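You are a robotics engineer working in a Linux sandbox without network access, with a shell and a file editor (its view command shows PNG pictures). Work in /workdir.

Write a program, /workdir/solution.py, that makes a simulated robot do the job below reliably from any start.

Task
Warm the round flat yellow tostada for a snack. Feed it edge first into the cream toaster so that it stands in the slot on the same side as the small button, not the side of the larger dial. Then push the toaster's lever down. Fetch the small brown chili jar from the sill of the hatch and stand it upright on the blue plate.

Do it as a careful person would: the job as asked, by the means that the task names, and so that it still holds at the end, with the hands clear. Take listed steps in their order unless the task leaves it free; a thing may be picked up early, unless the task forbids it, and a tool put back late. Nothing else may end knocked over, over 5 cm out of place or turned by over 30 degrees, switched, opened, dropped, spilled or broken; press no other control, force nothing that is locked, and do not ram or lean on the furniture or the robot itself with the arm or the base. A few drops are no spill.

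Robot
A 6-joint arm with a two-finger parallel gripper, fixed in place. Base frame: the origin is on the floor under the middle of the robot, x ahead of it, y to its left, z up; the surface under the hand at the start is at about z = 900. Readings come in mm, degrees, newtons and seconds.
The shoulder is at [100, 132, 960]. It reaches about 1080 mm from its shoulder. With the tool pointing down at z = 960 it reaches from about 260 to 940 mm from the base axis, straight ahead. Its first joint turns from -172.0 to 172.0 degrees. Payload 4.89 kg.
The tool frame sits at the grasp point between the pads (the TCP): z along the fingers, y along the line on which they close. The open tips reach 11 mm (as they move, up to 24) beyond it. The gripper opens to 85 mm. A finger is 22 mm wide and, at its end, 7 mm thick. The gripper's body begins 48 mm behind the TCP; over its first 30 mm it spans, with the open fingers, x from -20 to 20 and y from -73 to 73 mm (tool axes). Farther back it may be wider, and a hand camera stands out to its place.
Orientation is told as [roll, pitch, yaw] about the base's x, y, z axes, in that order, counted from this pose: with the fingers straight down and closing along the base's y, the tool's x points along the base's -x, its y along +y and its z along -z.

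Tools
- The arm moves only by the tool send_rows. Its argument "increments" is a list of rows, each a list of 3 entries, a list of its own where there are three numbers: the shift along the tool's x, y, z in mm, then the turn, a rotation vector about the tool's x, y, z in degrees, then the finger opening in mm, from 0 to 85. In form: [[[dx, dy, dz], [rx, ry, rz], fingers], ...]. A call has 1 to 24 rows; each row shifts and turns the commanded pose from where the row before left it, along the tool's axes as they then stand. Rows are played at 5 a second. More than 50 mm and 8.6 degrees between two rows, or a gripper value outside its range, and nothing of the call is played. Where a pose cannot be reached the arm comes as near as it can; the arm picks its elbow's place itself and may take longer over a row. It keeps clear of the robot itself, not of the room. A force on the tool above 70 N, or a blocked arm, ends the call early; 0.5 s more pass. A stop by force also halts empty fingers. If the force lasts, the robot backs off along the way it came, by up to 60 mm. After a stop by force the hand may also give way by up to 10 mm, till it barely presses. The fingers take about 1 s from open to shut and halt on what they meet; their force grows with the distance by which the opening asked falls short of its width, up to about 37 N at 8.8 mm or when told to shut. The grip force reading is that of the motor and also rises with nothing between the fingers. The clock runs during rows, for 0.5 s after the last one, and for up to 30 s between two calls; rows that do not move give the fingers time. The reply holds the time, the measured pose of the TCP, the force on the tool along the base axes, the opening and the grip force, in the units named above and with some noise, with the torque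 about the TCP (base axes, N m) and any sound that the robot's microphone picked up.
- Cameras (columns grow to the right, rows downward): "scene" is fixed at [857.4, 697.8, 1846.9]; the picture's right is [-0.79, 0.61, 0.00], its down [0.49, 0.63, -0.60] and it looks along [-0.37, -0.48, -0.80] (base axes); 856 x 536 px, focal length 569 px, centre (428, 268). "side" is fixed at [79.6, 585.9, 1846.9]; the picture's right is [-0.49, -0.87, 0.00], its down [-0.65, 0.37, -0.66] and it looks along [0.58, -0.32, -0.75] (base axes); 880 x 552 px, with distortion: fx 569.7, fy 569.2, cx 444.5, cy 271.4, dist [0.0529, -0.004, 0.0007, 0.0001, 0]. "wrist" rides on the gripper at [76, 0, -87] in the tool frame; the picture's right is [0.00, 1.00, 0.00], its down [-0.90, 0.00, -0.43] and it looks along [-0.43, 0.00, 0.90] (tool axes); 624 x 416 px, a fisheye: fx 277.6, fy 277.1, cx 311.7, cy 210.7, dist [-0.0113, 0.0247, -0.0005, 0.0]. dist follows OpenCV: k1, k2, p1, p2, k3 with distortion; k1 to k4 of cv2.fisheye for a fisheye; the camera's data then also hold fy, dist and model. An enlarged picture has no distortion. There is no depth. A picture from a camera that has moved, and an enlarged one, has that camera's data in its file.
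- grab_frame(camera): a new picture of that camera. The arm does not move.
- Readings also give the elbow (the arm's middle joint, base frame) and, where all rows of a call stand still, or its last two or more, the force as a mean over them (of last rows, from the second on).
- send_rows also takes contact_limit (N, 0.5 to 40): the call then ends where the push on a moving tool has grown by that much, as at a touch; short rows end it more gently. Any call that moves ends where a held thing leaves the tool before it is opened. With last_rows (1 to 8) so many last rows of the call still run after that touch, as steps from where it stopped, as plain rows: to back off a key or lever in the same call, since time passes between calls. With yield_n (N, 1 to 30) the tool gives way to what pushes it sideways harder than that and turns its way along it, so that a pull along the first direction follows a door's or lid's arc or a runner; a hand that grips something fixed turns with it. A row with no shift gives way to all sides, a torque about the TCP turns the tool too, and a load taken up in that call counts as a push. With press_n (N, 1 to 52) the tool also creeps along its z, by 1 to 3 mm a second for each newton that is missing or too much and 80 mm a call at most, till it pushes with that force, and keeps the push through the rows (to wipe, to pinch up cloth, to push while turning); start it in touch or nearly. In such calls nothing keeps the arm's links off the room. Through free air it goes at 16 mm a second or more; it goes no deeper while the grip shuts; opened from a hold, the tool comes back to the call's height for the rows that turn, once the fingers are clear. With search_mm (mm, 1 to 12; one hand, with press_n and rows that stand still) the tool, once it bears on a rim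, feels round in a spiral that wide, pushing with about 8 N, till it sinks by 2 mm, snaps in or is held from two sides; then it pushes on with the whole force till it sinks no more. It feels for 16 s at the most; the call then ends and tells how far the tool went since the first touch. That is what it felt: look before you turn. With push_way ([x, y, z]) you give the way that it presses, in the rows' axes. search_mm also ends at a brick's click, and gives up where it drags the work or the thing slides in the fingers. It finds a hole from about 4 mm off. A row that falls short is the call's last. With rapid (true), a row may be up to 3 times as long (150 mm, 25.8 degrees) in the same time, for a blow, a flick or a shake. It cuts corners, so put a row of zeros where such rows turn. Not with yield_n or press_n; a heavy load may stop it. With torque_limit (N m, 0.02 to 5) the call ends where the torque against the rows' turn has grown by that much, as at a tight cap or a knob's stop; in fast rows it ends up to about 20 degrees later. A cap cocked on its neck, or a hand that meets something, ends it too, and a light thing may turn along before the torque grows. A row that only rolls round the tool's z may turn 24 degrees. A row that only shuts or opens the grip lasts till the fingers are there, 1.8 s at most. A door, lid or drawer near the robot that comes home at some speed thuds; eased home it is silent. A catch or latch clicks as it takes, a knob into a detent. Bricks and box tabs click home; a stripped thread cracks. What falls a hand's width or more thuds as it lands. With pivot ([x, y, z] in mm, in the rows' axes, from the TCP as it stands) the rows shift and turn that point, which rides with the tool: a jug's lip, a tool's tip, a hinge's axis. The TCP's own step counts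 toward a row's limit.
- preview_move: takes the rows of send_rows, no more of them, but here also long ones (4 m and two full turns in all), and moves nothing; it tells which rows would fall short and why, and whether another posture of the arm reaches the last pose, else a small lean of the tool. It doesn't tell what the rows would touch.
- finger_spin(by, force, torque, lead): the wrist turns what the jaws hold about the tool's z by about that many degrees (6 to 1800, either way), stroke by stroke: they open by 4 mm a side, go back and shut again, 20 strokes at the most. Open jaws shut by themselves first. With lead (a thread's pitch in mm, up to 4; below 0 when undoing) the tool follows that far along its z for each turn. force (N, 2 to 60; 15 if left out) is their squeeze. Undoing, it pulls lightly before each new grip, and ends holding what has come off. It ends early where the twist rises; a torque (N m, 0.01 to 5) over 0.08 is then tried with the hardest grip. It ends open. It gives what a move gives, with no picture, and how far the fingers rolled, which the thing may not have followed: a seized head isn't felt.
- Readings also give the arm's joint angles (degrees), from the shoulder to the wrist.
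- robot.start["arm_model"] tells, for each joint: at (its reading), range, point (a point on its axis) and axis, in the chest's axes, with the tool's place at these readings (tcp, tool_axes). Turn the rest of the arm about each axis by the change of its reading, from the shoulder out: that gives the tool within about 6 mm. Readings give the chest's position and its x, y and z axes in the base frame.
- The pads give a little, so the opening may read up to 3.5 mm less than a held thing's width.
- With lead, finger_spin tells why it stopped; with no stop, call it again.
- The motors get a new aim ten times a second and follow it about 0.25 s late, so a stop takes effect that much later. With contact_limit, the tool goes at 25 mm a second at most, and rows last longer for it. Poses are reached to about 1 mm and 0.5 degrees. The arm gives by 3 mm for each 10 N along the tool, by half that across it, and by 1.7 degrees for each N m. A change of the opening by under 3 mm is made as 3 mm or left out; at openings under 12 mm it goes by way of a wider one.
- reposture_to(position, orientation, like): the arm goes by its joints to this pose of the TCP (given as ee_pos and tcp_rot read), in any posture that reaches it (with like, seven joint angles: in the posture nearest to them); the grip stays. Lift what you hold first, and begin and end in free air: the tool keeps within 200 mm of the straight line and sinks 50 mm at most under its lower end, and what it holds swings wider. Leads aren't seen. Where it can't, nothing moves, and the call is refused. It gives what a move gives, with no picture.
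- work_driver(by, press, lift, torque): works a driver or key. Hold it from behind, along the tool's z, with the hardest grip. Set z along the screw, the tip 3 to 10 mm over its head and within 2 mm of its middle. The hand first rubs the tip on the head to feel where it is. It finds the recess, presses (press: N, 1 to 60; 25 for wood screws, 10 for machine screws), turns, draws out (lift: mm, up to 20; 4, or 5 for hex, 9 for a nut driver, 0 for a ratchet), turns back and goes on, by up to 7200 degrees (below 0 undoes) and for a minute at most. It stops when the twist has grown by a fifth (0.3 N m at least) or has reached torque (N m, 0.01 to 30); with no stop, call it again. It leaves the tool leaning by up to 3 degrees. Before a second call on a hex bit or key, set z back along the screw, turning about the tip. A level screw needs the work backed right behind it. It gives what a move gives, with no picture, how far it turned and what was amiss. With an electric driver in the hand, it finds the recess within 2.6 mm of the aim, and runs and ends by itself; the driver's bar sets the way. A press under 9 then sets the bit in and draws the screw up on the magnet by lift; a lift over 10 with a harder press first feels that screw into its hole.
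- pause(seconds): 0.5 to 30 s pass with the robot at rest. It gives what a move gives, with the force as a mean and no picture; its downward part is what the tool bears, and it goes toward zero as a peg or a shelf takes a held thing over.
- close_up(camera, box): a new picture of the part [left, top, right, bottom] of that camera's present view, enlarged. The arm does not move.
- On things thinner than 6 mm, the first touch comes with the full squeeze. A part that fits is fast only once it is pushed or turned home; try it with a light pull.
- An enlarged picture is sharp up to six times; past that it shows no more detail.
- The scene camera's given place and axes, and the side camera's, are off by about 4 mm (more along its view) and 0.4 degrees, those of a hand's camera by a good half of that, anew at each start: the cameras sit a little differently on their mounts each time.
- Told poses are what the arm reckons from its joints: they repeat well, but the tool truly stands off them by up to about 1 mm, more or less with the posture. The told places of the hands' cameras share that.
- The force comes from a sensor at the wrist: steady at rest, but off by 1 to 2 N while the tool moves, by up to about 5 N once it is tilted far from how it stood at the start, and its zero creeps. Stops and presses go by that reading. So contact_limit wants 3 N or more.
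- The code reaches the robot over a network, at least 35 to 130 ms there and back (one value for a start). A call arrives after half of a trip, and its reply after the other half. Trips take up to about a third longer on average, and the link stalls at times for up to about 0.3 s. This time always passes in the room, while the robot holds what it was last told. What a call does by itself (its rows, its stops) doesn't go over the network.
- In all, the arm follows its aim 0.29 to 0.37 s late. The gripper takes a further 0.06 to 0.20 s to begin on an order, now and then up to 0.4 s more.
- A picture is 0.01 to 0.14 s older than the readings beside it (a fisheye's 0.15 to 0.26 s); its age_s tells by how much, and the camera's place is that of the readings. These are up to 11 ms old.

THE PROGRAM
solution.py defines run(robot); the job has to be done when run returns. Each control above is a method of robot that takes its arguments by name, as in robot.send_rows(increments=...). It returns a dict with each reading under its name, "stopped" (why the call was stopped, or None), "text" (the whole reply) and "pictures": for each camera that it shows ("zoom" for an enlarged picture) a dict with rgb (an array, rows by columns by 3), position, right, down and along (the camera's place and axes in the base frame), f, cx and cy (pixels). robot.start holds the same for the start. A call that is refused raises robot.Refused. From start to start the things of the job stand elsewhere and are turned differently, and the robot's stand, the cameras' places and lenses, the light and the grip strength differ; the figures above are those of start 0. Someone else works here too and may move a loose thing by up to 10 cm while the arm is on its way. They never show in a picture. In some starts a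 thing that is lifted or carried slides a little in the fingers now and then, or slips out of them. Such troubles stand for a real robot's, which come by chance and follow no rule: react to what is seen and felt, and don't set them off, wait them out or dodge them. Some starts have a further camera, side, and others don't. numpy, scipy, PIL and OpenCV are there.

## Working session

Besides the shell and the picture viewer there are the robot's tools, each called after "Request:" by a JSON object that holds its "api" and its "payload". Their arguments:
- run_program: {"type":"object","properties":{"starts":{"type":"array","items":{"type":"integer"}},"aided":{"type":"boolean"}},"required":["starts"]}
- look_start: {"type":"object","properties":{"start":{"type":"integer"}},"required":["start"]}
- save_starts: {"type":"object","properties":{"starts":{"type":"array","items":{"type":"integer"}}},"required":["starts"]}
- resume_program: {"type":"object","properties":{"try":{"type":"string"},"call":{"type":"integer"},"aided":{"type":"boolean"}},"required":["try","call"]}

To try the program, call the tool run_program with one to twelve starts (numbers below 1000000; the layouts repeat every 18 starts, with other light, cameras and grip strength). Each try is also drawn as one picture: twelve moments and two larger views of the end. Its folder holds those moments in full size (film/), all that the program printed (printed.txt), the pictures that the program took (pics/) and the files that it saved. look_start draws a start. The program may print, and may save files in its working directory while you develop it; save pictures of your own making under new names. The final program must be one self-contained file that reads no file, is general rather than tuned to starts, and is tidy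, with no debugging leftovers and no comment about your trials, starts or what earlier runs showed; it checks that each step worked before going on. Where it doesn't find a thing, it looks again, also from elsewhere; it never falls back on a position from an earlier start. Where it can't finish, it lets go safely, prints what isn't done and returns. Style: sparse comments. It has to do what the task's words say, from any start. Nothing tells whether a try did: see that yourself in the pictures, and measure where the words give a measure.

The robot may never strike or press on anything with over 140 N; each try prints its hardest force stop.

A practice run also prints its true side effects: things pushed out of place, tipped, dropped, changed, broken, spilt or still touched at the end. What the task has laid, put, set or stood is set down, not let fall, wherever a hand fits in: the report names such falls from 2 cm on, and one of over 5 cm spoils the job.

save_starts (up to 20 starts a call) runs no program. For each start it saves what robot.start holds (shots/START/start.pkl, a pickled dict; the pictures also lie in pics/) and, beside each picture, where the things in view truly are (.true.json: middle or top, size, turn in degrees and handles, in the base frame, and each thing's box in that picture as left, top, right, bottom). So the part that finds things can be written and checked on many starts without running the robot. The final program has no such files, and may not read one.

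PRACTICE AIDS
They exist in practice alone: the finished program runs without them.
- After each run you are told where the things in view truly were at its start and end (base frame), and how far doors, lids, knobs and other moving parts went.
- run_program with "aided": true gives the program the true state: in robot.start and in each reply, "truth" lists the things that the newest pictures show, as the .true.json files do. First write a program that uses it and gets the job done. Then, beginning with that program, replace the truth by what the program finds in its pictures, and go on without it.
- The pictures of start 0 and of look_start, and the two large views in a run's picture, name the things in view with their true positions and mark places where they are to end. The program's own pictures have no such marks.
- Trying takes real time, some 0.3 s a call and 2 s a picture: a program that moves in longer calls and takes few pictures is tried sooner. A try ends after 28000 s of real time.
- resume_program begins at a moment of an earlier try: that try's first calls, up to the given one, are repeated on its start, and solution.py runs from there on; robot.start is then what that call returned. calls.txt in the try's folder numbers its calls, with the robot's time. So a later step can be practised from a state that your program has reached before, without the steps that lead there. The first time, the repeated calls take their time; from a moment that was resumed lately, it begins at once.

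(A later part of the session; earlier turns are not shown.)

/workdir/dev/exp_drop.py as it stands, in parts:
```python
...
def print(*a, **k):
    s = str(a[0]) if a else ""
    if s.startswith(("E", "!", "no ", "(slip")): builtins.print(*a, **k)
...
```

Request:
{"api": "run_program", "payload": {"starts": [135,136,137,138,139,140,141,142,143,144,145,146]}}

```text
start 135: the program ran to its end; ended at 205 s after 100 calls; force stops 0; side effects: none; picture: runs/042_start135/film.png
truly, at the start (base frame, mm): dry tostada middle [660.0, -115.0, 902.0], turned -69.0 degrees; toaster lever middle [849.0, 29.0, 1026.0], slid to -0.0 (shut 0.0, open 76.0); chili jar middle [641.0, 747.0, 1107.0], turned 30.0 degrees; lunch plate middle [630.0, 156.0, 912.0], turned 139.0 degrees
truly, at the end (base frame, mm): dry tostada middle [838.0, 73.0, 1002.0], turned 50.0 degrees; toaster lever middle [849.0, 29.0, 951.0], slid to 75.4 (shut 0.0, open 76.0); chili jar middle [630.0, 159.0, 942.0], turned 10.0 degrees; lunch plate middle [630.0, 156.0, 912.0], turned 139.0 degrees; toaster browning dial middle [793.0, -70.0, 938.0], turned to 100.0 degrees (shut 0.0, open 250.0); toaster middle [871.0, 51.0, 995.0], turned -45.0 degrees; plastic cup middle [873.0, 357.0, 1140.0], turned 135.0 degrees; top baking drawer middle [549.0, 82.0, 715.0], slid to 0.0 (shut 0.0, open 400.0); art brush middle [992.0, 217.0, 1208.0], turned 135.0 degrees; art brush middle [977.0, 274.0, 1208.0], turned 134.0 degrees
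truly, parts that move: toaster lever slides from 0 (shut) to 76 (open) mm: -0 at the start, -0 to 76 on the way, 75.4 at the end; toaster browning dial turns from 0 (shut) to 250 (open) degrees: 100 at the start, 100 to 100 on the way, 100 at the end; toaster cancel button slides from 0 (shut) to 2 (open) mm: -0 at the start, -0 to -0 on the way, -0 at the end; top school drawer slides from 0 (shut) to 400 (open) mm: 0 at the start, 0 to 0 on the way, 0 at the end; top baking drawer slides from 0 (shut) to 400 (open) mm: 0 at the start, 0 to 0 on the way, 0 at the end

start 136: the program ran to its end; ended at 191 s after 91 calls; force stops 0; side effects: none; picture: runs/042_start136/film.png
truly, at the start (base frame, mm): dry tostada middle [746.0, -169.0, 902.0], turned -74.0 degrees; left toaster slot top [851.0, 71.0, 1020.0], turned 45.0 degrees; toaster lever middle [849.0, 29.0, 1026.0], slid to -0.0 (shut 0.0, open 76.0); chili jar middle [622.0, 752.0, 1107.0], turned -73.0 degrees; lunch plate middle [466.0, 125.0, 912.0], turned -45.0 degrees
truly, at the end (base frame, mm): dry tostada middle [841.0, 75.0, 1002.0], turned 51.0 degrees; toaster lever middle [849.0, 29.0, 951.0], slid to 75.4 (shut 0.0, open 76.0); chili jar middle [462.0, 121.0, 942.0], turned -80.0 degrees; lunch plate middle [466.0, 125.0, 912.0], turned -45.0 degrees; toaster cancel button middle [753.0, -25.0, 938.0], slid to -0.0 (shut 0.0, open 2.0)
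truly, parts that move: toaster lever slides from 0 (shut) to 76 (open) mm: -0 at the start, -0 to 76 on the way, 75.4 at the end; toaster browning dial turns from 0 (shut) to 250 (open) degrees: 100 at the start, 100 to 100 on the way, 100 at the end; toaster cancel button slides from 0 (shut) to 2 (open) mm: -0 at the start, -0 to -0 on the way, -0 at the end; top school drawer slides from 0 (shut) to 400 (open) mm: 0 at the start, 0 to 0 on the way, 0 at the end; top baking drawer slides from 0 (shut) to 400 (open) mm: 0 at the start, 0 to 0 on the way, 0 at the end

start 137: the program ran to its end; ended at 197 s after 91 calls; force stops 0; side effects: none; picture: runs/042_start137/film.png
truly, at the start (base frame, mm): dry tostada middle [644.0, -122.0, 902.0], turned -153.0 degrees; toaster lever middle [885.0, 64.0, 1026.0], slid to -0.0 (shut 0.0, open 76.0); chili jar middle [696.0, 742.0, 1107.0], turned -146.0 degrees; lunch plate middle [657.0, 193.0, 912.0], turned 149.0 degrees
truly, at the end (base frame, mm): dry tostada middle [879.0, 114.0, 1002.0], turned -138.0 degrees; toaster lever middle [885.0, 64.0, 951.0], slid to 75.4 (shut 0.0, open 76.0); chili jar middle [657.0, 188.0, 942.0], turned -137.0 degrees; lunch plate middle [657.0, 193.0, 912.0], turned 149.0 degrees; toaster cancel button middle [789.0, 11.0, 938.0], slid to -0.0 (shut 0.0, open 2.0); toaster browning dial middle [828.0, -34.0, 938.0], turned to 100.0 degrees (shut 0.0, open 250.0); toaster middle [907.0, 86.0, 995.0], turned -45.0 degrees; plastic cup middle [909.0, 392.0, 1140.0], turned 135.0 degrees; art brush middle [1027.0, 252.0, 1208.0], turned 135.0 degrees; art brush middle [1013.0, 309.0, 1208.0], turned 134.0 degrees
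truly, parts that move: toaster lever slides from 0 (shut) to 76 (open) mm: -0 at the start, -0 to 75.7 on the way, 75.4 at the end; toaster cancel button slides from 0 (shut) to 2 (open) mm: -0 at the start, -0 to -0 on the way, -0 at the end; toaster browning dial turns from 0 (shut) to 250 (open) degrees: 100 at the start, 100 to 100 on the way, 100 at the end; top school drawer slides from 0 (shut) to 400 (open) mm: 0 at the start, 0 to 0 on the way, 0 at the end; top baking drawer slides from 0 (shut) to 400 (open) mm: 0 at the start, 0 to 0 on the way, 0 at the end

start 138: the program ran to its end; ended at 185 s after 91 calls; force stops 0; side effects: none; picture: runs/042_start138/film.png
truly, at the start (base frame, mm): dry tostada middle [677.0, -183.0, 902.0], turned 43.0 degrees; toaster lever middle [885.0, 64.0, 1026.0], slid to -0.0 (shut 0.0, open 76.0); chili jar middle [699.0, 728.0, 1107.0], turned 46.0 degrees; lunch plate middle [663.0, 216.0, 912.0], turned -103.0 degrees
truly, at the end (base frame, mm): dry tostada middle [872.0, 107.0, 1002.0], turned 42.0 degrees; toaster lever middle [885.0, 64.0, 951.0], slid to 75.4 (shut 0.0, open 76.0); chili jar middle [665.0, 210.0, 942.0], turned 56.0 degrees; lunch plate middle [663.0, 216.0, 912.0], turned -103.0 degrees; toaster cancel button middle [789.0, 11.0, 938.0], slid to -0.0 (shut 0.0, open 2.0); toaster middle [907.0, 86.0, 995.0], turned -45.0 degrees; toaster browning dial middle [828.0, -34.0, 938.0], turned to 100.0 degrees (shut 0.0, open 250.0); plastic cup middle [909.0, 392.0, 1140.0], turned 135.0 degrees; art brush middle [1027.0, 252.0, 1208.0], turned 135.0 degrees; art brush middle [1012.0, 309.0, 1208.0], turned 134.0 degrees; brush pot middle [1054.0, 290.0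, 1130.0], turned 135.0 degrees; small steel pot middle [1004.0, 382.0, 1103.0], turned 135.0 degrees
truly, parts that move: toaster lever slides from 0 (shut) to 76 (open) mm: -0 at the start, -0 to 76 on the way, 75.4 at the end; toaster browning dial turns from 0 (shut) to 250 (open) degrees: 100 at the start, 100 to 100 on the way, 100 at the end; toaster cancel button slides from 0 (shut) to 2 (open) mm: -0 at the start, -0 to -0 on the way, -0 at the end; top school drawer slides from 0 (shut) to 400 (open) mm: 0 at the start, 0 to 0 on the way, 0 at the end; top baking drawer slides from 0 (shut) to 400 (open) mm: 0 at the start, 0 to 0 on the way, 0 at the end

start 139: the program ran to its end; ended at 199 s after 100 calls; force stops 0; side effects: none; picture: runs/042_start139/film.png
truly, at the start (base frame, mm): dry tostada middle [795.0, -158.0, 902.0], turned -24.0 degrees; toaster lever middle [885.0, 64.0, 1026.0], slid to -0.0 (shut 0.0, open 76.0); chili jar middle [706.0, 754.0, 1107.0], turned 89.0 degrees; lunch plate middle [554.0, 139.0, 912.0], turned 72.0 degrees
truly, at the end (base frame, mm): dry tostada middle [886.0, 120.0, 1002.0], turned 45.0 degrees; toaster lever middle [885.0, 64.0, 951.0], slid to 75.4 (shut 0.0, open 76.0); chili jar middle [551.0, 138.0, 942.0], turned 79.0 degrees; lunch plate middle [554.0, 139.0, 912.0], turned 72.0 degrees; toaster cancel button middle [789.0, 11.0, 938.0], slid to -0.0 (shut 0.0, open 2.0); toaster browning dial middle [828.0, -34.0, 938.0], turned to 100.0 degrees (shut 0.0, open 250.0); toaster middle [907.0, 86.0, 995.0], turned -45.0 degrees
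truly, parts that move: toaster lever slides from 0 (shut) to 76 (open) mm: -0 at the start, -0 to 76 on the way, 75.4 at the end; toaster browning dial turns from 0 (shut) to 250 (open) degrees: 100 at the start, 100 to 100 on the way, 100 at the end; toaster cancel button slides from 0 (shut) to 2 (open) mm: -0 at the start, -0 to -0 on the way, -0 at the end; top school drawer slides from 0 (shut) to 400 (open) mm: 0 at the start, 0 to 0 on the way, 0 at the end; top baking drawer slides from 0 (shut) to 400 (open) mm: 0 at the start, 0 to 0 on the way, 0 at the end

start 140: the program ran to its end; ended at 172 s after 81 calls; force stops 0; side effects: none; picture: runs/042_start140/film.png
truly, at the start (base frame, mm): dry tostada middle [566.0, -243.0, 902.0], turned 61.0 degrees; toaster lever middle [849.0, -42.0, 1026.0], slid to -0.0 (shut 0.0, open 76.0); chili jar middle [487.0, 599.0, 1107.0], turned -45.0 degrees; lunch plate middle [612.0, 105.0, 912.0], turned -107.0 degrees
truly, at the end (base frame, mm): dry tostada middle [834.0, -2.0, 1002.0], turned 39.0 degrees; toaster lever middle [849.0, -42.0, 951.0], slid to 75.4 (shut 0.0, open 76.0); chili jar middle [614.0, 101.0, 942.0], turned -35.0 degrees; lunch plate middle [612.0, 105.0, 912.0], turned -107.0 degrees; toaster cancel button middle [753.0, -95.0, 938.0], slid to -0.0 (shut 0.0, open 2.0); toaster middle [871.0, -20.0, 995.0], turned -45.0 degrees; toaster browning dial middle [793.0, -140.0, 938.0], turned to 100.0 degrees (shut 0.0, open 250.0); plastic cup middle [873.0, 286.0, 1140.0], turned 135.0 degrees; art brush middle [992.0, 146.0, 1208.0], turned 135.0 degrees; art brush middle [977.0, 203.0, 1208.0], turned 134.0 degrees
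truly, parts that move: toaster lever slides from 0 (shut) to 76 (open) mm: -0 at the start, -0 to 76 on the way, 75.4 at the end; toaster cancel button slides from 0 (shut) to 2 (open) mm: -0 at the start, -0 to -0 on the way, -0 at the end; toaster browning dial turns from 0 (shut) to 250 (open) degrees: 100 at the start, 100 to 100 on the way, 100 at the end; top school drawer slides from 0 (shut) to 400 (open) mm: 0 at the start, 0 to 0 on the way, 0 at the end; top baking drawer slides from 0 (shut) to 400 (open) mm: 0 at the start, 0 to 0 on the way, 0 at the end

start 141: the program ran to its end; ended at 196 s after 95 calls; force stops 0; side effects: none; picture: runs/042_start141/film.png
truly, at the start (base frame, mm): dry tostada middle [713.0, -179.0, 902.0], turned 31.0 degrees; toaster lever middle [849.0, 29.0, 1026.0], slid to -0.0 (shut 0.0, open 76.0); chili jar middle [502.0, 684.0, 1107.0], turned 47.0 degrees; lunch plate middle [590.0, 155.0, 912.0], turned 40.0 degrees
truly, at the end (base frame, mm): dry tostada middle [839.0, 74.0, 1002.0], turned 43.0 degrees; toaster lever middle [849.0, 29.0, 951.0], slid to 75.5 (shut 0.0, open 76.0); chili jar middle [590.0, 152.0, 942.0], turned 67.0 degrees; lunch plate middle [590.0, 155.0, 912.0], turned 40.0 degrees; toaster cancel button middle [753.0, -25.0, 938.0], slid to -0.0 (shut 0.0, open 2.0); toaster middle [871.0, 51.0, 995.0], turned -45.0 degrees; toaster browning dial middle [793.0, -70.0, 938.0], turned to 100.0 degrees (shut 0.0, open 250.0); plastic cup middle [873.0, 357.0, 1140.0], turned 135.0 degrees; art brush middle [992.0, 217.0, 1208.0], turned 135.0 degrees; art brush middle [977.0, 274.0, 1208.0], turned 134.0 degrees
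truly, parts that move: toaster lever slides from 0 (shut) to 76 (open) mm: -0 at the start, -0 to 76 on the way, 75.5 at the end; toaster browning dial turns from 0 (shut) to 250 (open) degrees: 100 at the start, 100 to 100 on the way, 100 at the end; toaster cancel button slides from 0 (shut) to 2 (open) mm: -0 at the start, -0 to -0 on the way, -0 at the end; top school drawer slides from 0 (shut) to 400 (open) mm: 0 at the start, 0 to 0 on the way, 0 at the end; top baking drawer slides from 0 (shut) to 400 (open) mm: 0 at the start, 0 to 0 on the way, 0 at the end

start 142: the program ran to its end; ended at 196 s after 97 calls; force stops 0; side effects: none; picture: runs/042_start142/film.png
truly, at the start (base frame, mm): dry tostada middle [715.0, -131.0, 902.0], turned 140.0 degrees; toaster lever middle [885.0, 64.0, 1026.0], slid to -0.0 (shut 0.0, open 76.0); chili jar middle [692.0, 760.0, 1107.0], turned -107.0 degrees; lunch plate middle [637.0, 262.0, 912.0], turned -50.0 degrees
truly, at the end (base frame, mm): dry tostada middle [890.0, 106.0, 1001.0], turned -140.0 degrees; toaster lever middle [885.0, 64.0, 951.0], slid to 75.4 (shut 0.0, open 76.0); chili jar middle [637.0, 261.0, 942.0], turned -97.0 degrees; lunch plate middle [637.0, 262.0, 912.0], turned -50.0 degrees; toaster cancel button middle [789.0, 11.0, 938.0], slid to -0.0 (shut 0.0, open 2.0); toaster middle [907.0, 86.0, 995.0], turned -45.0 degrees; toaster browning dial middle [828.0, -34.0, 938.0], turned to 100.0 degrees (shut 0.0, open 250.0); plastic cup middle [909.0, 392.0, 1140.0], turned 135.0 degrees; art brush middle [1027.0, 252.0, 1208.0], turned 135.0 degrees; art brush middle [1013.0, 309.0, 1208.0], turned 134.0 degrees; small steel pot middle [1004.0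, 382.0, 1103.0], turned 135.0 degrees; brush pot middle [1054.0, 290.0, 1130.0], turned 135.0 degrees
truly, parts that move: toaster lever slides from 0 (shut) to 76 (open) mm: -0 at the start, -0 to 75.4 on the way, 75.4 at the end; toaster browning dial turns from 0 (shut) to 250 (open) degrees: 100 at the start, 100 to 100 on the way, 100 at the end; toaster cancel button slides from 0 (shut) to 2 (open) mm: -0 at the start, -0 to -0 on the way, -0 at the end; top school drawer slides from 0 (shut) to 400 (open) mm: 0 at the start, 0 to 0 on the way, 0 at the end; top baking drawer slides from 0 (shut) to 400 (open) mm: 0 at the start, 0 to 0 on the way, 0 at the end

start 143: the program ran to its end; ended at 181 s after 85 calls; force stops 0; side effects: none; picture: runs/042_start143/film.png
truly, at the start (base frame, mm): dry tostada middle [660.0, -187.0, 902.0], turned -7.0 degrees; toaster lever middle [849.0, 29.0, 1026.0], slid to -0.0 (shut 0.0, open 76.0); chili jar middle [626.0, 670.0, 1107.0], turned 47.0 degrees; lunch plate middle [621.0, 187.0, 912.0], turned -95.0 degrees
truly, at the end (base frame, mm): dry tostada middle [847.0, 80.0, 1002.0], turned 44.0 degrees; toaster lever middle [849.0, 29.0, 951.0], slid to 75.4 (shut 0.0, open 76.0); chili jar middle [625.0, 185.0, 942.0], turned 66.0 degrees; lunch plate middle [621.0, 187.0, 912.0], turned -95.0 degrees; toaster middle [871.0, 51.0, 995.0], turned -45.0 degrees; toaster cancel button middle [753.0, -25.0, 938.0], slid to -0.0 (shut 0.0, open 2.0); plastic cup middle [873.0, 357.0, 1140.0], turned 135.0 degrees; toaster browning dial middle [793.0, -70.0, 938.0], turned to 100.0 degrees (shut 0.0, open 250.0); art brush middle [992.0, 217.0, 1208.0], turned 135.0 degrees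; art brush middle [977.0, 274.0, 1208.0], turned 134.0 degrees; brush pot middle [1018.0, 255.0, 1130.0], turned 135.0 degrees; small steel pot middle [969.0, 346.0, 1103.0], turned 135.0 degrees; art brush middle [1045.0, 217.0, 1208.0], turned 136.0 degrees; art brush middle [1026.0, 299.0, 1208.0], turned 137.0 degrees; art brush middle [1063.0, 263.0, 1208.0], turned 133.0 degrees
truly, parts that move: toaster lever slides from 0 (shut) to 76 (open) mm: -0 at the start, -0 to 75.5 on the way, 75.4 at the end; toaster cancel button slides from 0 (shut) to 2 (open) mm: -0 at the start, -0 to -0 on the way, -0 at the end; toaster browning dial turns from 0 (shut) to 250 (open) degrees: 100 at the start, 100 to 100 on the way, 100 at the end; top school drawer slides from 0 (shut) to 400 (open) mm: 0 at the start, 0 to 0 on the way, 0 at the end; top baking drawer slides from 0 (shut) to 400 (open) mm: 0 at the start, 0 to 0 on the way, 0 at the end

start 144: the program ran to its end; ended at 189 s after 91 calls; force stops 0; side effects: none; picture: runs/042_start144/film.png
truly, at the start (base frame, mm): dry tostada middle [665.0, -40.0, 902.0], turned 40.0 degrees; toaster lever middle [849.0, 29.0, 1026.0], slid to -0.0 (shut 0.0, open 76.0); chili jar middle [547.0, 640.0, 1107.0], turned -81.0 degrees; lunch plate middle [572.0, 182.0, 912.0], turned 149.0 degrees
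truly, at the end (base frame, mm): dry tostada middle [837.0, 71.0, 1002.0], turned 41.0 degrees; toaster lever middle [849.0, 29.0, 951.0], slid to 75.4 (shut 0.0, open 76.0); chili jar middle [573.0, 180.0, 942.0], turned -41.0 degrees; lunch plate middle [572.0, 182.0, 912.0], turned 149.0 degrees; toaster cancel button middle [753.0, -25.0, 938.0], slid to -0.0 (shut 0.0, open 2.0); toaster middle [871.0, 51.0, 995.0], turned -45.0 degrees; plastic cup middle [873.0, 357.0, 1140.0], turned 135.0 degrees; toaster browning dial middle [793.0, -70.0, 938.0], turned to 100.0 degrees (shut 0.0, open 250.0); art brush middle [992.0, 217.0, 1208.0], turned 135.0 degrees; art brush middle [977.0, 274.0, 1208.0], turned 134.0 degrees
truly, parts that move: toaster lever slides from 0 (shut) to 76 (open) mm: -0 at the start, -0 to 75.5 on the way, 75.4 at the end; toaster browning dial turns from 0 (shut) to 250 (open) degrees: 100 at the start, 100 to 100 on the way, 100 at the end; toaster cancel button slides from 0 (shut) to 2 (open) mm: -0 at the start, -0 to -0 on the way, -0 at the end; top baking drawer slides from 0 (shut) to 400 (open) mm: 0 at the start, 0 to 0 on the way, 0 at the end; top school drawer slides from 0 (shut) to 400 (open) mm: 0 at the start, 0 to 0 on the way, 0 at the end

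start 145: the program ran to its end; ended at 168 s after 84 calls; force stops 0; side effects: none; picture: runs/042_start145/film.png
truly, at the start (base frame, mm): dry tostada middle [450.0, -71.0, 902.0], turned -134.0 degrees; toaster lever middle [849.0, -42.0, 1026.0], slid to -0.0 (shut 0.0, open 76.0); chili jar middle [677.0, 636.0, 1107.0], turned -28.0 degrees; lunch plate middle [622.0, 103.0, 912.0], turned 54.0 degrees
truly, at the end (base frame, mm): dry tostada middle [848.0, 10.0, 1002.0], turned -143.0 degrees; toaster lever middle [849.0, -42.0, 951.0], slid to 75.4 (shut 0.0, open 76.0); chili jar middle [624.0, 101.0, 942.0], turned -28.0 degrees; lunch plate middle [622.0, 103.0, 912.0], turned 54.0 degrees; toaster cancel button middle [753.0, -95.0, 938.0], slid to -0.0 (shut 0.0, open 2.0); toaster middle [871.0, -20.0, 995.0], turned -45.0 degrees; toaster browning dial middle [793.0, -140.0, 938.0], turned to 100.0 degrees (shut 0.0, open 250.0); plastic cup middle [873.0, 286.0, 1140.0], turned 135.0 degrees; art brush middle [992.0, 146.0, 1208.0], turned 135.0 degrees; art brush middle [977.0, 203.0, 1208.0], turned 134.0 degrees; small steel pot middle [969.0, 276.0, 1103.0], turned 135.0 degrees; brush pot middle [1018.0, 184.0, 1130.0], turned 135.0 degrees
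truly, parts that move: toaster lever slides from 0 (shut) to 76 (open) mm: -0 at the start, -0 to 75.5 on the way, 75.4 at the end; toaster cancel button slides from 0 (shut) to 2 (open) mm: -0 at the start, -0 to -0 on the way, -0 at the end; toaster browning dial turns from 0 (shut) to 250 (open) degrees: 100 at the start, 100 to 100 on the way, 100 at the end; top baking drawer slides from 0 (shut) to 400 (open) mm: 0 at the start, 0 to 0 on the way, 0 at the end; top school drawer slides from 0 (shut) to 400 (open) mm: 0 at the start, 0 to 0 on the way, 0 at the end

start 146: the program ran to its end; ended at 182 s after 86 calls; force stops 0; side effects: none; picture: runs/042_start146/film.png
truly, at the start (base frame, mm): dry tostada middle [709.0, -93.0, 902.0], turned 58.0 degrees; left toaster slot top [887.0, 106.0, 1020.0], turned 45.0 degrees; toaster lever middle [885.0, 64.0, 1026.0], slid to -0.0 (shut 0.0, open 76.0); chili jar middle [598.0, 663.0, 1107.0], turned 140.0 degrees; lunch plate middle [692.0, 223.0, 912.0], turned -72.0 degrees; vinegar bottle middle [529.0, 692.0, 1145.0], turned -45.0 degrees
truly, at the end (base frame, mm): dry tostada middle [882.0, 99.0, 1001.0], turned 68.0 degrees; toaster lever middle [885.0, 64.0, 951.0], slid to 75.4 (shut 0.0, open 76.0); chili jar middle [692.0, 225.0, 942.0], turned 80.0 degrees; lunch plate middle [692.0, 223.0, 912.0], turned -72.0 degrees; toaster middle [907.0, 86.0, 995.0], turned -45.0 degrees; toaster browning dial middle [828.0, -34.0, 938.0], turned to 100.0 degrees (shut 0.0, open 250.0); plastic cup middle [909.0, 392.0, 1140.0], turned 135.0 degrees; art brush middle [1027.0, 252.0, 1208.0], turned 135.0 degrees; art brush middle [1013.0, 309.0, 1208.0], turned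 134.0 degrees; top baking drawer middle [584.0, 117.0, 715.0], slid to 0.0 (shut 0.0, open 400.0); brush pot middle [1054.0, 290.0, 1130.0], turned 135.0 degrees; small steel pot middle [1004.0, 382.0, 1103.0], turned 135.0 degrees
truly, parts that move: toaster lever slides from 0 (shut) to 76 (open) mm: -0 at the start, -0 to 76 on the way, 75.4 at the end; toaster browning dial turns from 0 (shut) to 250 (open) degrees: 100 at the start, 100 to 100 on the way, 100 at the end; toaster cancel button slides from 0 (shut) to 2 (open) mm: -0 at the start, -0 to -0 on the way, -0 at the end; top school drawer slides from 0 (shut) to 400 (open) mm: 0 at the start, 0 to 0 on the way, 0 at the end; top baking drawer slides from 0 (shut) to 400 (open) mm: 0 at the start, 0 to 0 on the way, 0 at the end
```

```bash
cd /workdir && cmp solution.py final.py && echo same; for d in runs/042_start*; do echo "== $d: $(wc -c < $d/printed.txt) bytes"; cat $d/printed.txt | head -5; done; ls runs/042_start135; grep -n "#" solution.py | head -60; grep -nE "open\(|pickle|np\.load|imread|imwrite|truth" solution.py
```

```text
same
== runs/042_start135: 0 bytes
== runs/042_start136: 0 bytes
== runs/042_start137: 0 bytes
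== runs/042_start138: 0 bytes
== runs/042_start139: 0 bytes
== runs/042_start140: 0 bytes
== runs/042_start141: 0 bytes
== runs/042_start142: 0 bytes
== runs/042_start143: 0 bytes
== runs/042_start144: 0 bytes
== runs/042_start145: 0 bytes
== runs/042_start146: 0 bytes
calls.txt
film
film.png
pics
printed.txt
solution.py
696:        # The surface is taken to run on behind the things that stand on it.
700:        # The surface is mapped a little low: fingertips may come close to it.
906:    # Moving
1022:    # Looking
1078:    # The toaster
1135:    # The tostada
1230:        # Set down leaning a little toward one wall, it stays steep instead of toppling across the wide slot.
1271:    # The jar
1407:            # Two looks from above that agree outweigh an unclear picture from close by.
1424:            # The closing pads turn a lying jar parallel to themselves.
1541:    # The slow part of fetching the jar comes first, so that the job ends while the toaster still runs.
```

View /workdir/runs/042_start135/film.png

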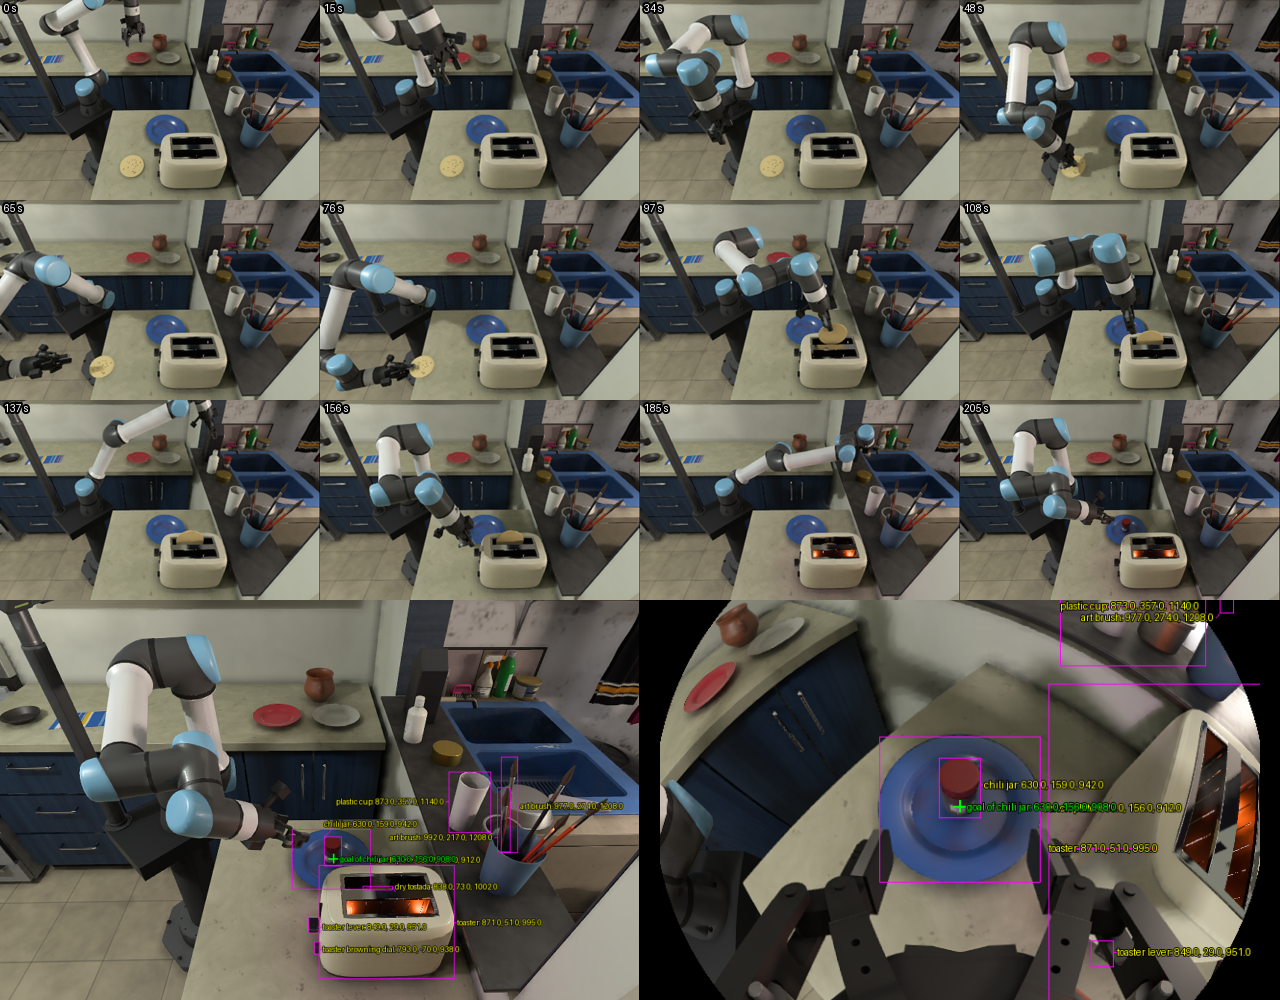

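View /workdir/runs/042_start146/film.png

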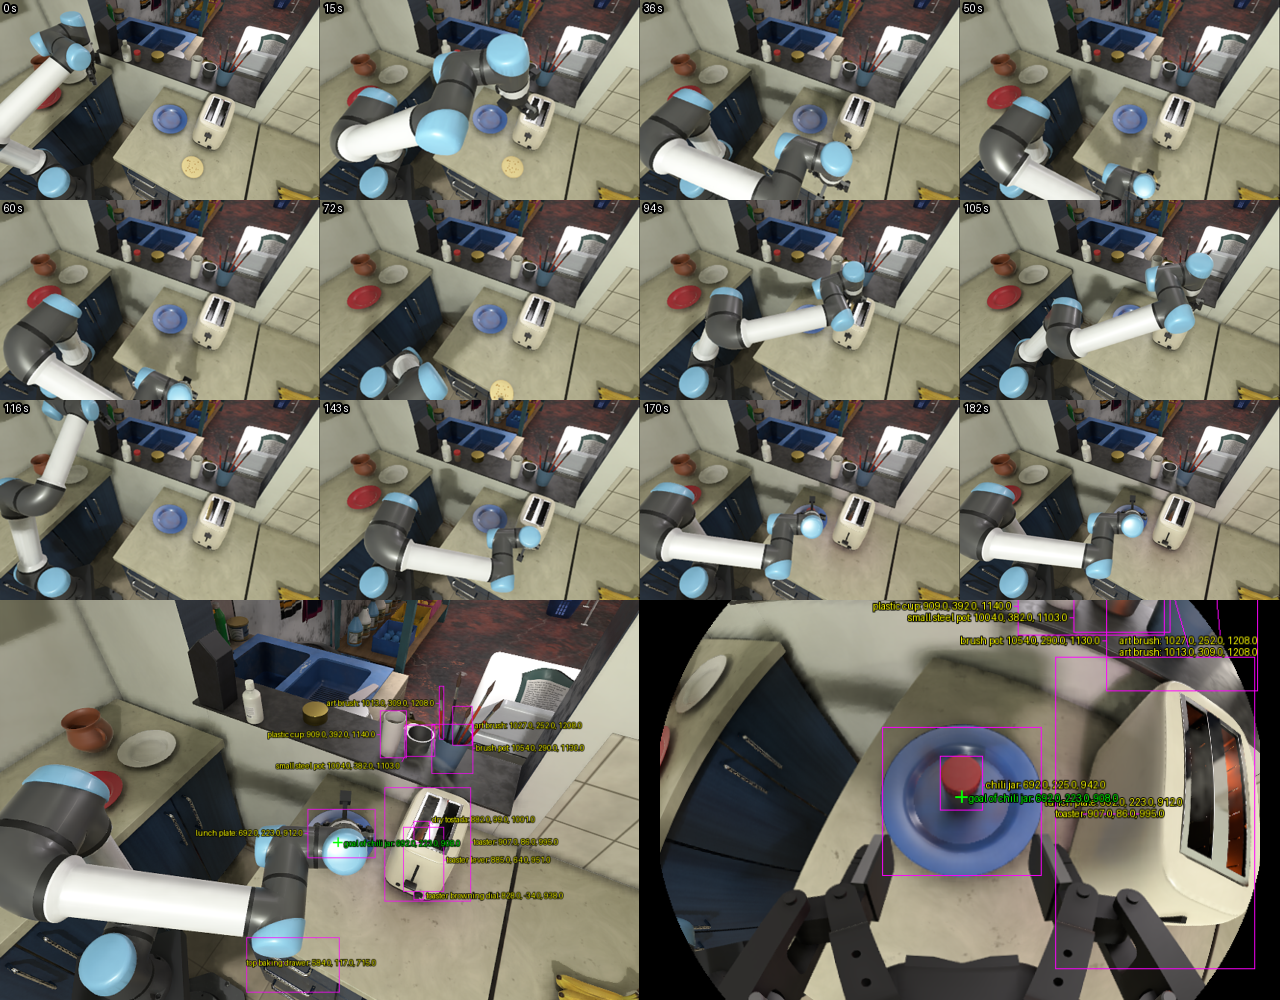

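```bash
cd /workdir && head -5 runs/042_start135/calls.txt | cut -c1-260; echo ...; tail -22 runs/042_start135/calls.txt | cut -c1-200; sed -n 1440,1550p solution.py
```

```text
1 3.3 s send_rows
2 3.7 s grab_frame
3 7.1 s send_rows
4 7.5 s grab_frame
5 10.8 s send_rows
...
79 162.6 s send_rows
80 164.1 s send_rows
81 166.1 s send_rows
82 166.4 s grab_frame
83 170.0 s send_rows
84 173.5 s send_rows
85 175.4 s send_rows
86 175.8 s grab_frame
87 179.0 s send_rows
88 181.1 s send_rows
89 183.7 s send_rows
90 184.0 s grab_frame
91 185.4 s send_rows
92 188.9 s send_rows
93 192.9 s send_rows
94 193.2 s grab_frame
95 195.6 s send_rows
96 196.0 s grab_frame
97 200.2 s send_rows
98 201.7 s send_rows
99 204.4 s send_rows
100 204.8 s grab_frame
            if not jar.upright or slid_down(self.look(), Jar(arm.p + turned @ (jar.cap - p), turned @ UP)) < 17:
                return
            arm.swing(q, pace=5, contact_limit=3)
            self.release(opening)
        raise Failed("the jar keeps sliding in the fingers")

    def carry_off(self):
        """Keeps the jar low over the sill until the counter is near, rather than crossing the open floor."""
        arm, around = self.arm, self.around
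        spot = at_height(around.spot_between(arm.p, self.plate), arm.p[2])
        turns = [turn(UP, yaw) @ arm.R for yaw in (0, -30, 30, -60, 60)]
        goals = [self.posture(spot, R) for R in turns if self.in_reach(spot, R)]
        self.jar = self.around = None
        for rise, goal in itertools.product(range(0, 151, 25), goals if self.in_hand[0].on_sill else ()):
            start, end = self.lifted(arm.q, rise), self.lifted(goal, rise)
            room = np.array([self.room([q]) for q in np.linspace(start, end, 24)])
            if abs(end - start).max() < 100 and np.all(room > np.minimum(room[0] - 1 + np.arange(24), 13)):
                return self.must((rise == 0 or arm.swing(start, pace=25)) and arm.swing(end, pace=30))
        self.must(arm.swing(self.above(arm.q, 120), pace=30))

    def plan_set_down(self):
        """Upright, or lying for a new grasp if the hand cannot stand the jar up."""
        jar, p, held = self.in_hand
        stood = Rotation.align_vectors([UP], [jar.axis])[0].as_matrix() @ held
        steeper = frame(held[:, 2] - 0.7 * UP, held[:, 0])
        for R, drop in ((stood, JAR_HEIGHT / 2), (held, JAR_RADIUS), (steeper, JAR_HEIGHT / 2)):
            underside, options = held.T @ (jar.middle - p) - drop * R.T @ UP, []
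            for yaw in range(0, 360, 10):
                turned = turn(UP, yaw) @ R
                down = at_height(self.plate, COUNTER + PLATE_FLOOR) - turned @ underside
                postures = [self.kin.inverse(down + offset, turned)
                            for offset in (0, 40 * UP, 60 * UP - 170 * turned[:, 2])]
                if all(q is not None and abs(q[4] - 90) < 55 and q[2] < 140 for q in postures):
                    balls = arm_balls(self.kin, postures[0], hand_balls(JAR_OPENING))
                    beyond = balls[np.linalg.norm((balls[:, :3] - self.plate)[:, :2], axis=1) > 60]
                    room = spare(self.distance, beyond)
                    if room > 0:
                        options.append((abs(postures[2] - self.arm.q).max() - 5 * min(room, 20), postures[2], turned))
            if options:
                return *min(options, key=lambda option: option[0])[1:], underside
        raise Failed("the plate is out of reach")

    def plate_below(self):
        return find_disc(self.look(), self.plate, 150, PLATE_RADIUS, blueness, least=0.25)

    def reach_over_plate(self):
        """Brings the jar over the plate, following the plate if it is no longer where it was."""
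        for _ in range(4):
            q, R, underside = self.plan_set_down()
            self.go_straight(q, pace=35)
            before, self.plate = self.plate, self.plate_below()
            if self.plate is None:
                self.views = []
                self.search_plate()
                self.go_straight(q, pace=35)
            if agree(before, self.plate, 15):
                return R, underside
        raise Failed("the plate is not under the jar")

    def place_jar(self):
        arm, doubted = self.arm, None
        for _ in range(3):
            R, underside = self.reach_over_plate()
            self.line(at_height(self.plate, COUNTER + PLATE_FLOOR + 45) - R @ underside, R, pace=30)
            if agree(doubted, self.plate, 15) or agree(self.plate_below(), self.plate, 15):
                break
            doubted = self.plate
        else:
            raise Failed("the plate is not under the jar")
        if not self.touch_down(58, R):
            raise Failed("the plate is not felt")
        self.release(JAR_OPENING)
        self.jar, self.around = Jar(at_height(self.plate, COUNTER + PLATE_FLOOR + JAR_HEIGHT - CAP_HEIGHT / 2)), None
        self.line(arm.p + 60 * UP - 170 * R[:, 2], R, pace=28)

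    def serve_jar(self):
        if self.plate is None:
            self.search_plate()
        if not self.holds():
            if self.jar_grasp is None:
                self.locate_jar()
                if self.jar.upright and np.linalg.norm(self.jar.foot - self.plate) < 45:
                    return
                self.make_room()
            self.pick_jar()
            self.carry_off()
        self.place_jar()
        if not jar_near(self.look(), self.jar, 30):
            raise Failed("the jar is not seen standing on the plate")

    def tidy_up(self):
        while np.linalg.norm(self.shifted()) > SMALL_SHIFT:
            q, shift = self.set_aside[-1]
            self.carry_low(q, -shift)
            self.set_aside.pop()


def run(robot):
    job = Job(robot)
    job.attempt(job.look_round)
    troubles = {"the tostada is not in the toaster": job.attempt(job.load_toaster)}
    # The slow part of fetching the jar comes first, so that the job ends while the toaster still runs.
    job.attempt(job.prepare_jar, tries=2)
    loaded = not any(troubles.values())
    troubles["the lever is not down"] = job.attempt(job.push_lever) if loaded else "the toaster is not loaded"
    troubles["the jar is not on the plate"] = job.attempt(job.serve_jar, tries=7)
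    troubles["the bottle is not back in its place"] = job.attempt(job.tidy_up, tries=2)
    job.let_toaster_finish()
    for what, why in troubles.items():
        if why:
            print(f"Not done: {what} ({why}).")
```

```bash
cd /workdir && python - <<'E'
import numpy as np
# start: tostada end, lever, jar end, plate
R={135:((838,73,1002),(849,29),(630,159,942),(630,156)),136:((841,75,1002),(849,29),(462,121,942),(466,125)),
137:((879,114,1002),(885,64),(657,188,942),(657,193)),138:((872,107,1002),(885,64),(665,210,942),(663,216)),
139:((886,120,1002),(885,64),(551,138,942),(554,139)),140:((834,-2,1002),(849,-42),(614,101,942),(612,105)),
141:((839,74,1002),(849,29),(590,152,942),(590,155)),142:((890,106,1001),(885,64),(637,261,942),(637,262)),
143:((847,80,1002),(849,29),(625,185,942),(621,187)),144:((837,71,1002),(849,29),(573,180,942),(572,182)),
145:((848,10,1002),(849,-42),(624,101,942),(622,103)),146:((882,99,1001),(885,64),(692,225,942),(692,223))}
side=np.array([753-793,-25+70.]);side/=np.linalg.norm(side)
print("button side of toaster middle:",np.dot(np.array([753-871,-25-51]),side).round(0),"dial:",np.dot(np.array([793-871,-70-51]),side).round(0))
for s,(t,l,j,p) in R.items():
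    mid=np.array(l)+22
    print(s,"tostada toward button side %.0f mm"%np.dot(np.array(t[:2])-mid,side),"jar off plate centre %.0f mm"%np.hypot(j[0]-p[0],j[1]-p[1]))
E
for d in runs/042_start*; do echo "$d $(grep -ciE 'left the tool|leaves|thud|slip|refus' $d/calls.txt)"; done
```

```text
button side of toaster middle: 22.0 dial: -39.0
135 tostada toward button side 38 mm jar off plate centre 3 mm
136 tostada toward button side 38 mm jar off plate centre 6 mm
137 tostada toward button side 40 mm jar off plate centre 5 mm
138 tostada toward button side 39 mm jar off plate centre 6 mm
139 tostada toward button side 39 mm jar off plate centre 3 mm
140 tostada toward button side 38 mm jar off plate centre 4 mm
141 tostada toward button side 38 mm jar off plate centre 3 mm
142 tostada toward button side 26 mm jar off plate centre 1 mm
143 tostada toward button side 38 mm jar off plate centre 4 mm
144 tostada toward button side 38 mm jar off plate centre 2 mm
145 tostada toward button side 38 mm jar off plate centre 3 mm
146 tostada toward button side 26 mm jar off plate centre 2 mm
runs/042_start135 0
runs/042_start136 0
runs/042_start137 0
runs/042_start138 0
runs/042_start139 0
runs/042_start140 0
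runs/042_start141 0
runs/042_start142 0
runs/042_start143 0
runs/042_start144 0
runs/042_start145 0
runs/042_start146 0
```

```bash
cd /workdir && grep -n -A14 "def let_toaster_finish" solution.py; grep -n -A32 "def attempt" solution.py; grep -n -A26 "def push_lever" solution.py
python - <<'E'
import glob
from PIL import Image, ImageDraw
for d in sorted(glob.glob('runs/042_start*')):
    s=''.join({'send_rows':'.','grab_frame':'G','close_up':'Z'}.get(l.split()[3],'?') for l in open(d+'/calls.txt') if l.strip())
    print(d[-3:],s)
for name,ss in (('a',(136,137,138,139)),('b',(140,141,142)),('c',(143,144,145))):
    W=Image.new('RGB',(1280,600*len(ss)))
    for i,s in enumerate(ss):
        im=Image.open(f'runs/042_start{s}/film.png').convert('RGB').crop((0,0,1280,600))
        ImageDraw.Draw(im).text((60,2),f'start {s}',fill=(255,255,0))
        W.paste(im,(0,600*i))
    W.save(f'/tmp/films042_{name}.png')
E
```

```text
1127:    def let_toaster_finish(self):
1128-        """A toaster that is about to pop is seen through, so that nothing is left about to move."""
1129-        arm = self.arm
1130-        while self.pushed_at and TOASTING[0] < arm.time - self.pushed_at < TOASTING[1] and "pop" not in arm.heard:
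1131-            arm.note(self.robot.pause(seconds=3))
1132-        if "pop" in arm.heard:
1133-            arm.note(self.robot.pause(seconds=3))
1134-
1135-    # The tostada
1136-
1137-    def study_edge(self):
1138-        inward = self.toaster.axis
1139-        for back in (240, 330, 420):
1140-            eye = at_height(self.tostada - back * inward, COUNTER + 330)
1141-            view = self.look_from(eye, at_height(eye + 200 * inward, COUNTER), inward)
1009:    def attempt(self, step, tries=4):
1010-        """Runs a step until it works, looking afresh each time. Returns the last trouble, or None."""
1011-        troubles = []
1012-        while len(troubles) < tries and sum(isinstance(trouble, Missing) for trouble in troubles) < 2:
1013-            try:
1014-                return step()
1015-            except Exception as error:
1016-                troubles.append(error)
1017-            self.views, self.jar_grasp = [], None
1018-            self.withdraw()
1019-        self.let_go()
1020-        return str(troubles[-1])
1021-
1022-    # Looking
1023-
1024-    def look(self):
1025-        time.sleep(0.3)
1026-        return View(self.robot.grab_frame(camera="wrist")["pictures"]["wrist"]).remount(self.mount)
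1027-
1028-    def look_from(self, eye, target, down_hint):
1029-        for twist in (0, -30, 30, -60, 60):
1030-            q = self.kin.inverse(*aim(eye, target, turn(UP, twist) @ down_hint))
1031-            if q is not None:
1032-                self.go(q)
1033-                return self.look()
1034-        raise Failed("a viewpoint is out of reach")
1035-
1036-    def look_out(self, bearing, eye_reach, target_reach, twist):
1037-        outward = turn(UP, bearing) @ AHEAD
1038-        return self.look_from(at_height(self.kin.base + eye_reach * outward, COUNTER + 600),
1039-                              at_height(self.kin.base + target_reach * outward, COUNTER), turn(UP, twist) @ outward)
1040-
1041-    def fixed_views(self):
1105:    def push_lever(self):
1106-        if self.toaster is None:
1107-            self.study_toaster()
1108-        arm, toaster = self.arm, self.toaster
1109-        R = frame(leaning(toaster.axis, 25), -toaster.axis)
1110-        touch = toaster.lever - toaster.axis - fingertip(0) * R[:, 2] + 5 * UP
1111-        arm.opening = 0.0
1112-        self.go(self.posture(touch + 40 * UP - 10 * toaster.axis, R))
1113-        self.line(touch + 12 * UP, R)
1114-        arm.settle(touch + 12 * UP, R)
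1115-        bottom = touch - LEVER_TRAVEL * UP
1116-        for _ in range(3):
1117-            arm.line(bottom - 8 * UP, R, pace=5, contact_limit=15)
1118-            if arm.p[2] < bottom[2] + 1.5:
1119-                break
1120-        self.pushed_at, arm.heard = arm.time, ""
1121-        self.line(at_height(bottom, arm.p[2] + 25) - 12 * toaster.axis, R, pace=15)
1122-        self.line(touch - 88 * toaster.axis + 56 * UP, R)
1123-        if not lever_is_down(self.look(), toaster):
1124-            self.toaster = None
1125-            raise Failed("the lever did not stay down")
1126-
1127-    def let_toaster_finish(self):
1128-        """A toaster that is about to pop is seen through, so that nothing is left about to move."""
1129-        arm = self.arm
1130-        while self.pushed_at and TOASTING[0] < arm.time - self.pushed_at < TOASTING[1] and "pop" not in arm.heard:
1131-            arm.note(self.robot.pause(seconds=3))
135 .G.G.G.G.G.G.G.G.G.G.G....G....G................G.....GGG.G.G.G.G.G..............G...G...G...G.G...G
136 .G.G.G.G.G.G.G.G.G.G.G....G....G................G.....GGG.G.G.G.G.G.....G...G...G...G.G...G
137 .G.G.G.G.G.G.G.G.G.G.G....G..........G.....GGG.G.G.G.G.G................G...G...G...G.G...G
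138 .G.G.G.G.G.G.G.G.G.G.G....G............G.....GGG.G.G.G.G.G...............G..G...G...G.G...G
139 .G.G.G.G.G.G.G.G.G.G.G....G....G.............G......GGG.G.G.G.G.G...............G....G...G...G.G...G
140 .G.G.G.G.G.G.G.G.G.G.G....G............G.....GGG.G.G.G.G.G.....G..G...G...G.G...G
141 .G.G.G.G.G.G.G.G.G.G.G....G....G............G.....GGG.G.G.G.G.G..............G..G...G...G.G...G
142 .G.G.G.G.G.G.G.G.G.G.G....G....G............G.....GGG.G.G.G.G.G...............G...G...G...G.G...G
143 .G.G.G.G.G.G.G.G.G.G.G....G....G..........G.....GGG.G.G.G.G.G......G..G...G...G.G...G
144 .G.G.G.G.G.G.G.G.G.G.G....G....G....G............G.....GGG.G.G.G.G.G.....G..G...G...G.G...G
145 .G.G.G.G.G.G.G.G.G.G.G....G..............G......GGG.G.G.G.G.G.....G..G...G...G.G...G
146 .G.G.G.G.G.G.G.G.G.G.G....G....G............G.....GGG.G.G.G.G.G.....G..G...G...G.G...G
```

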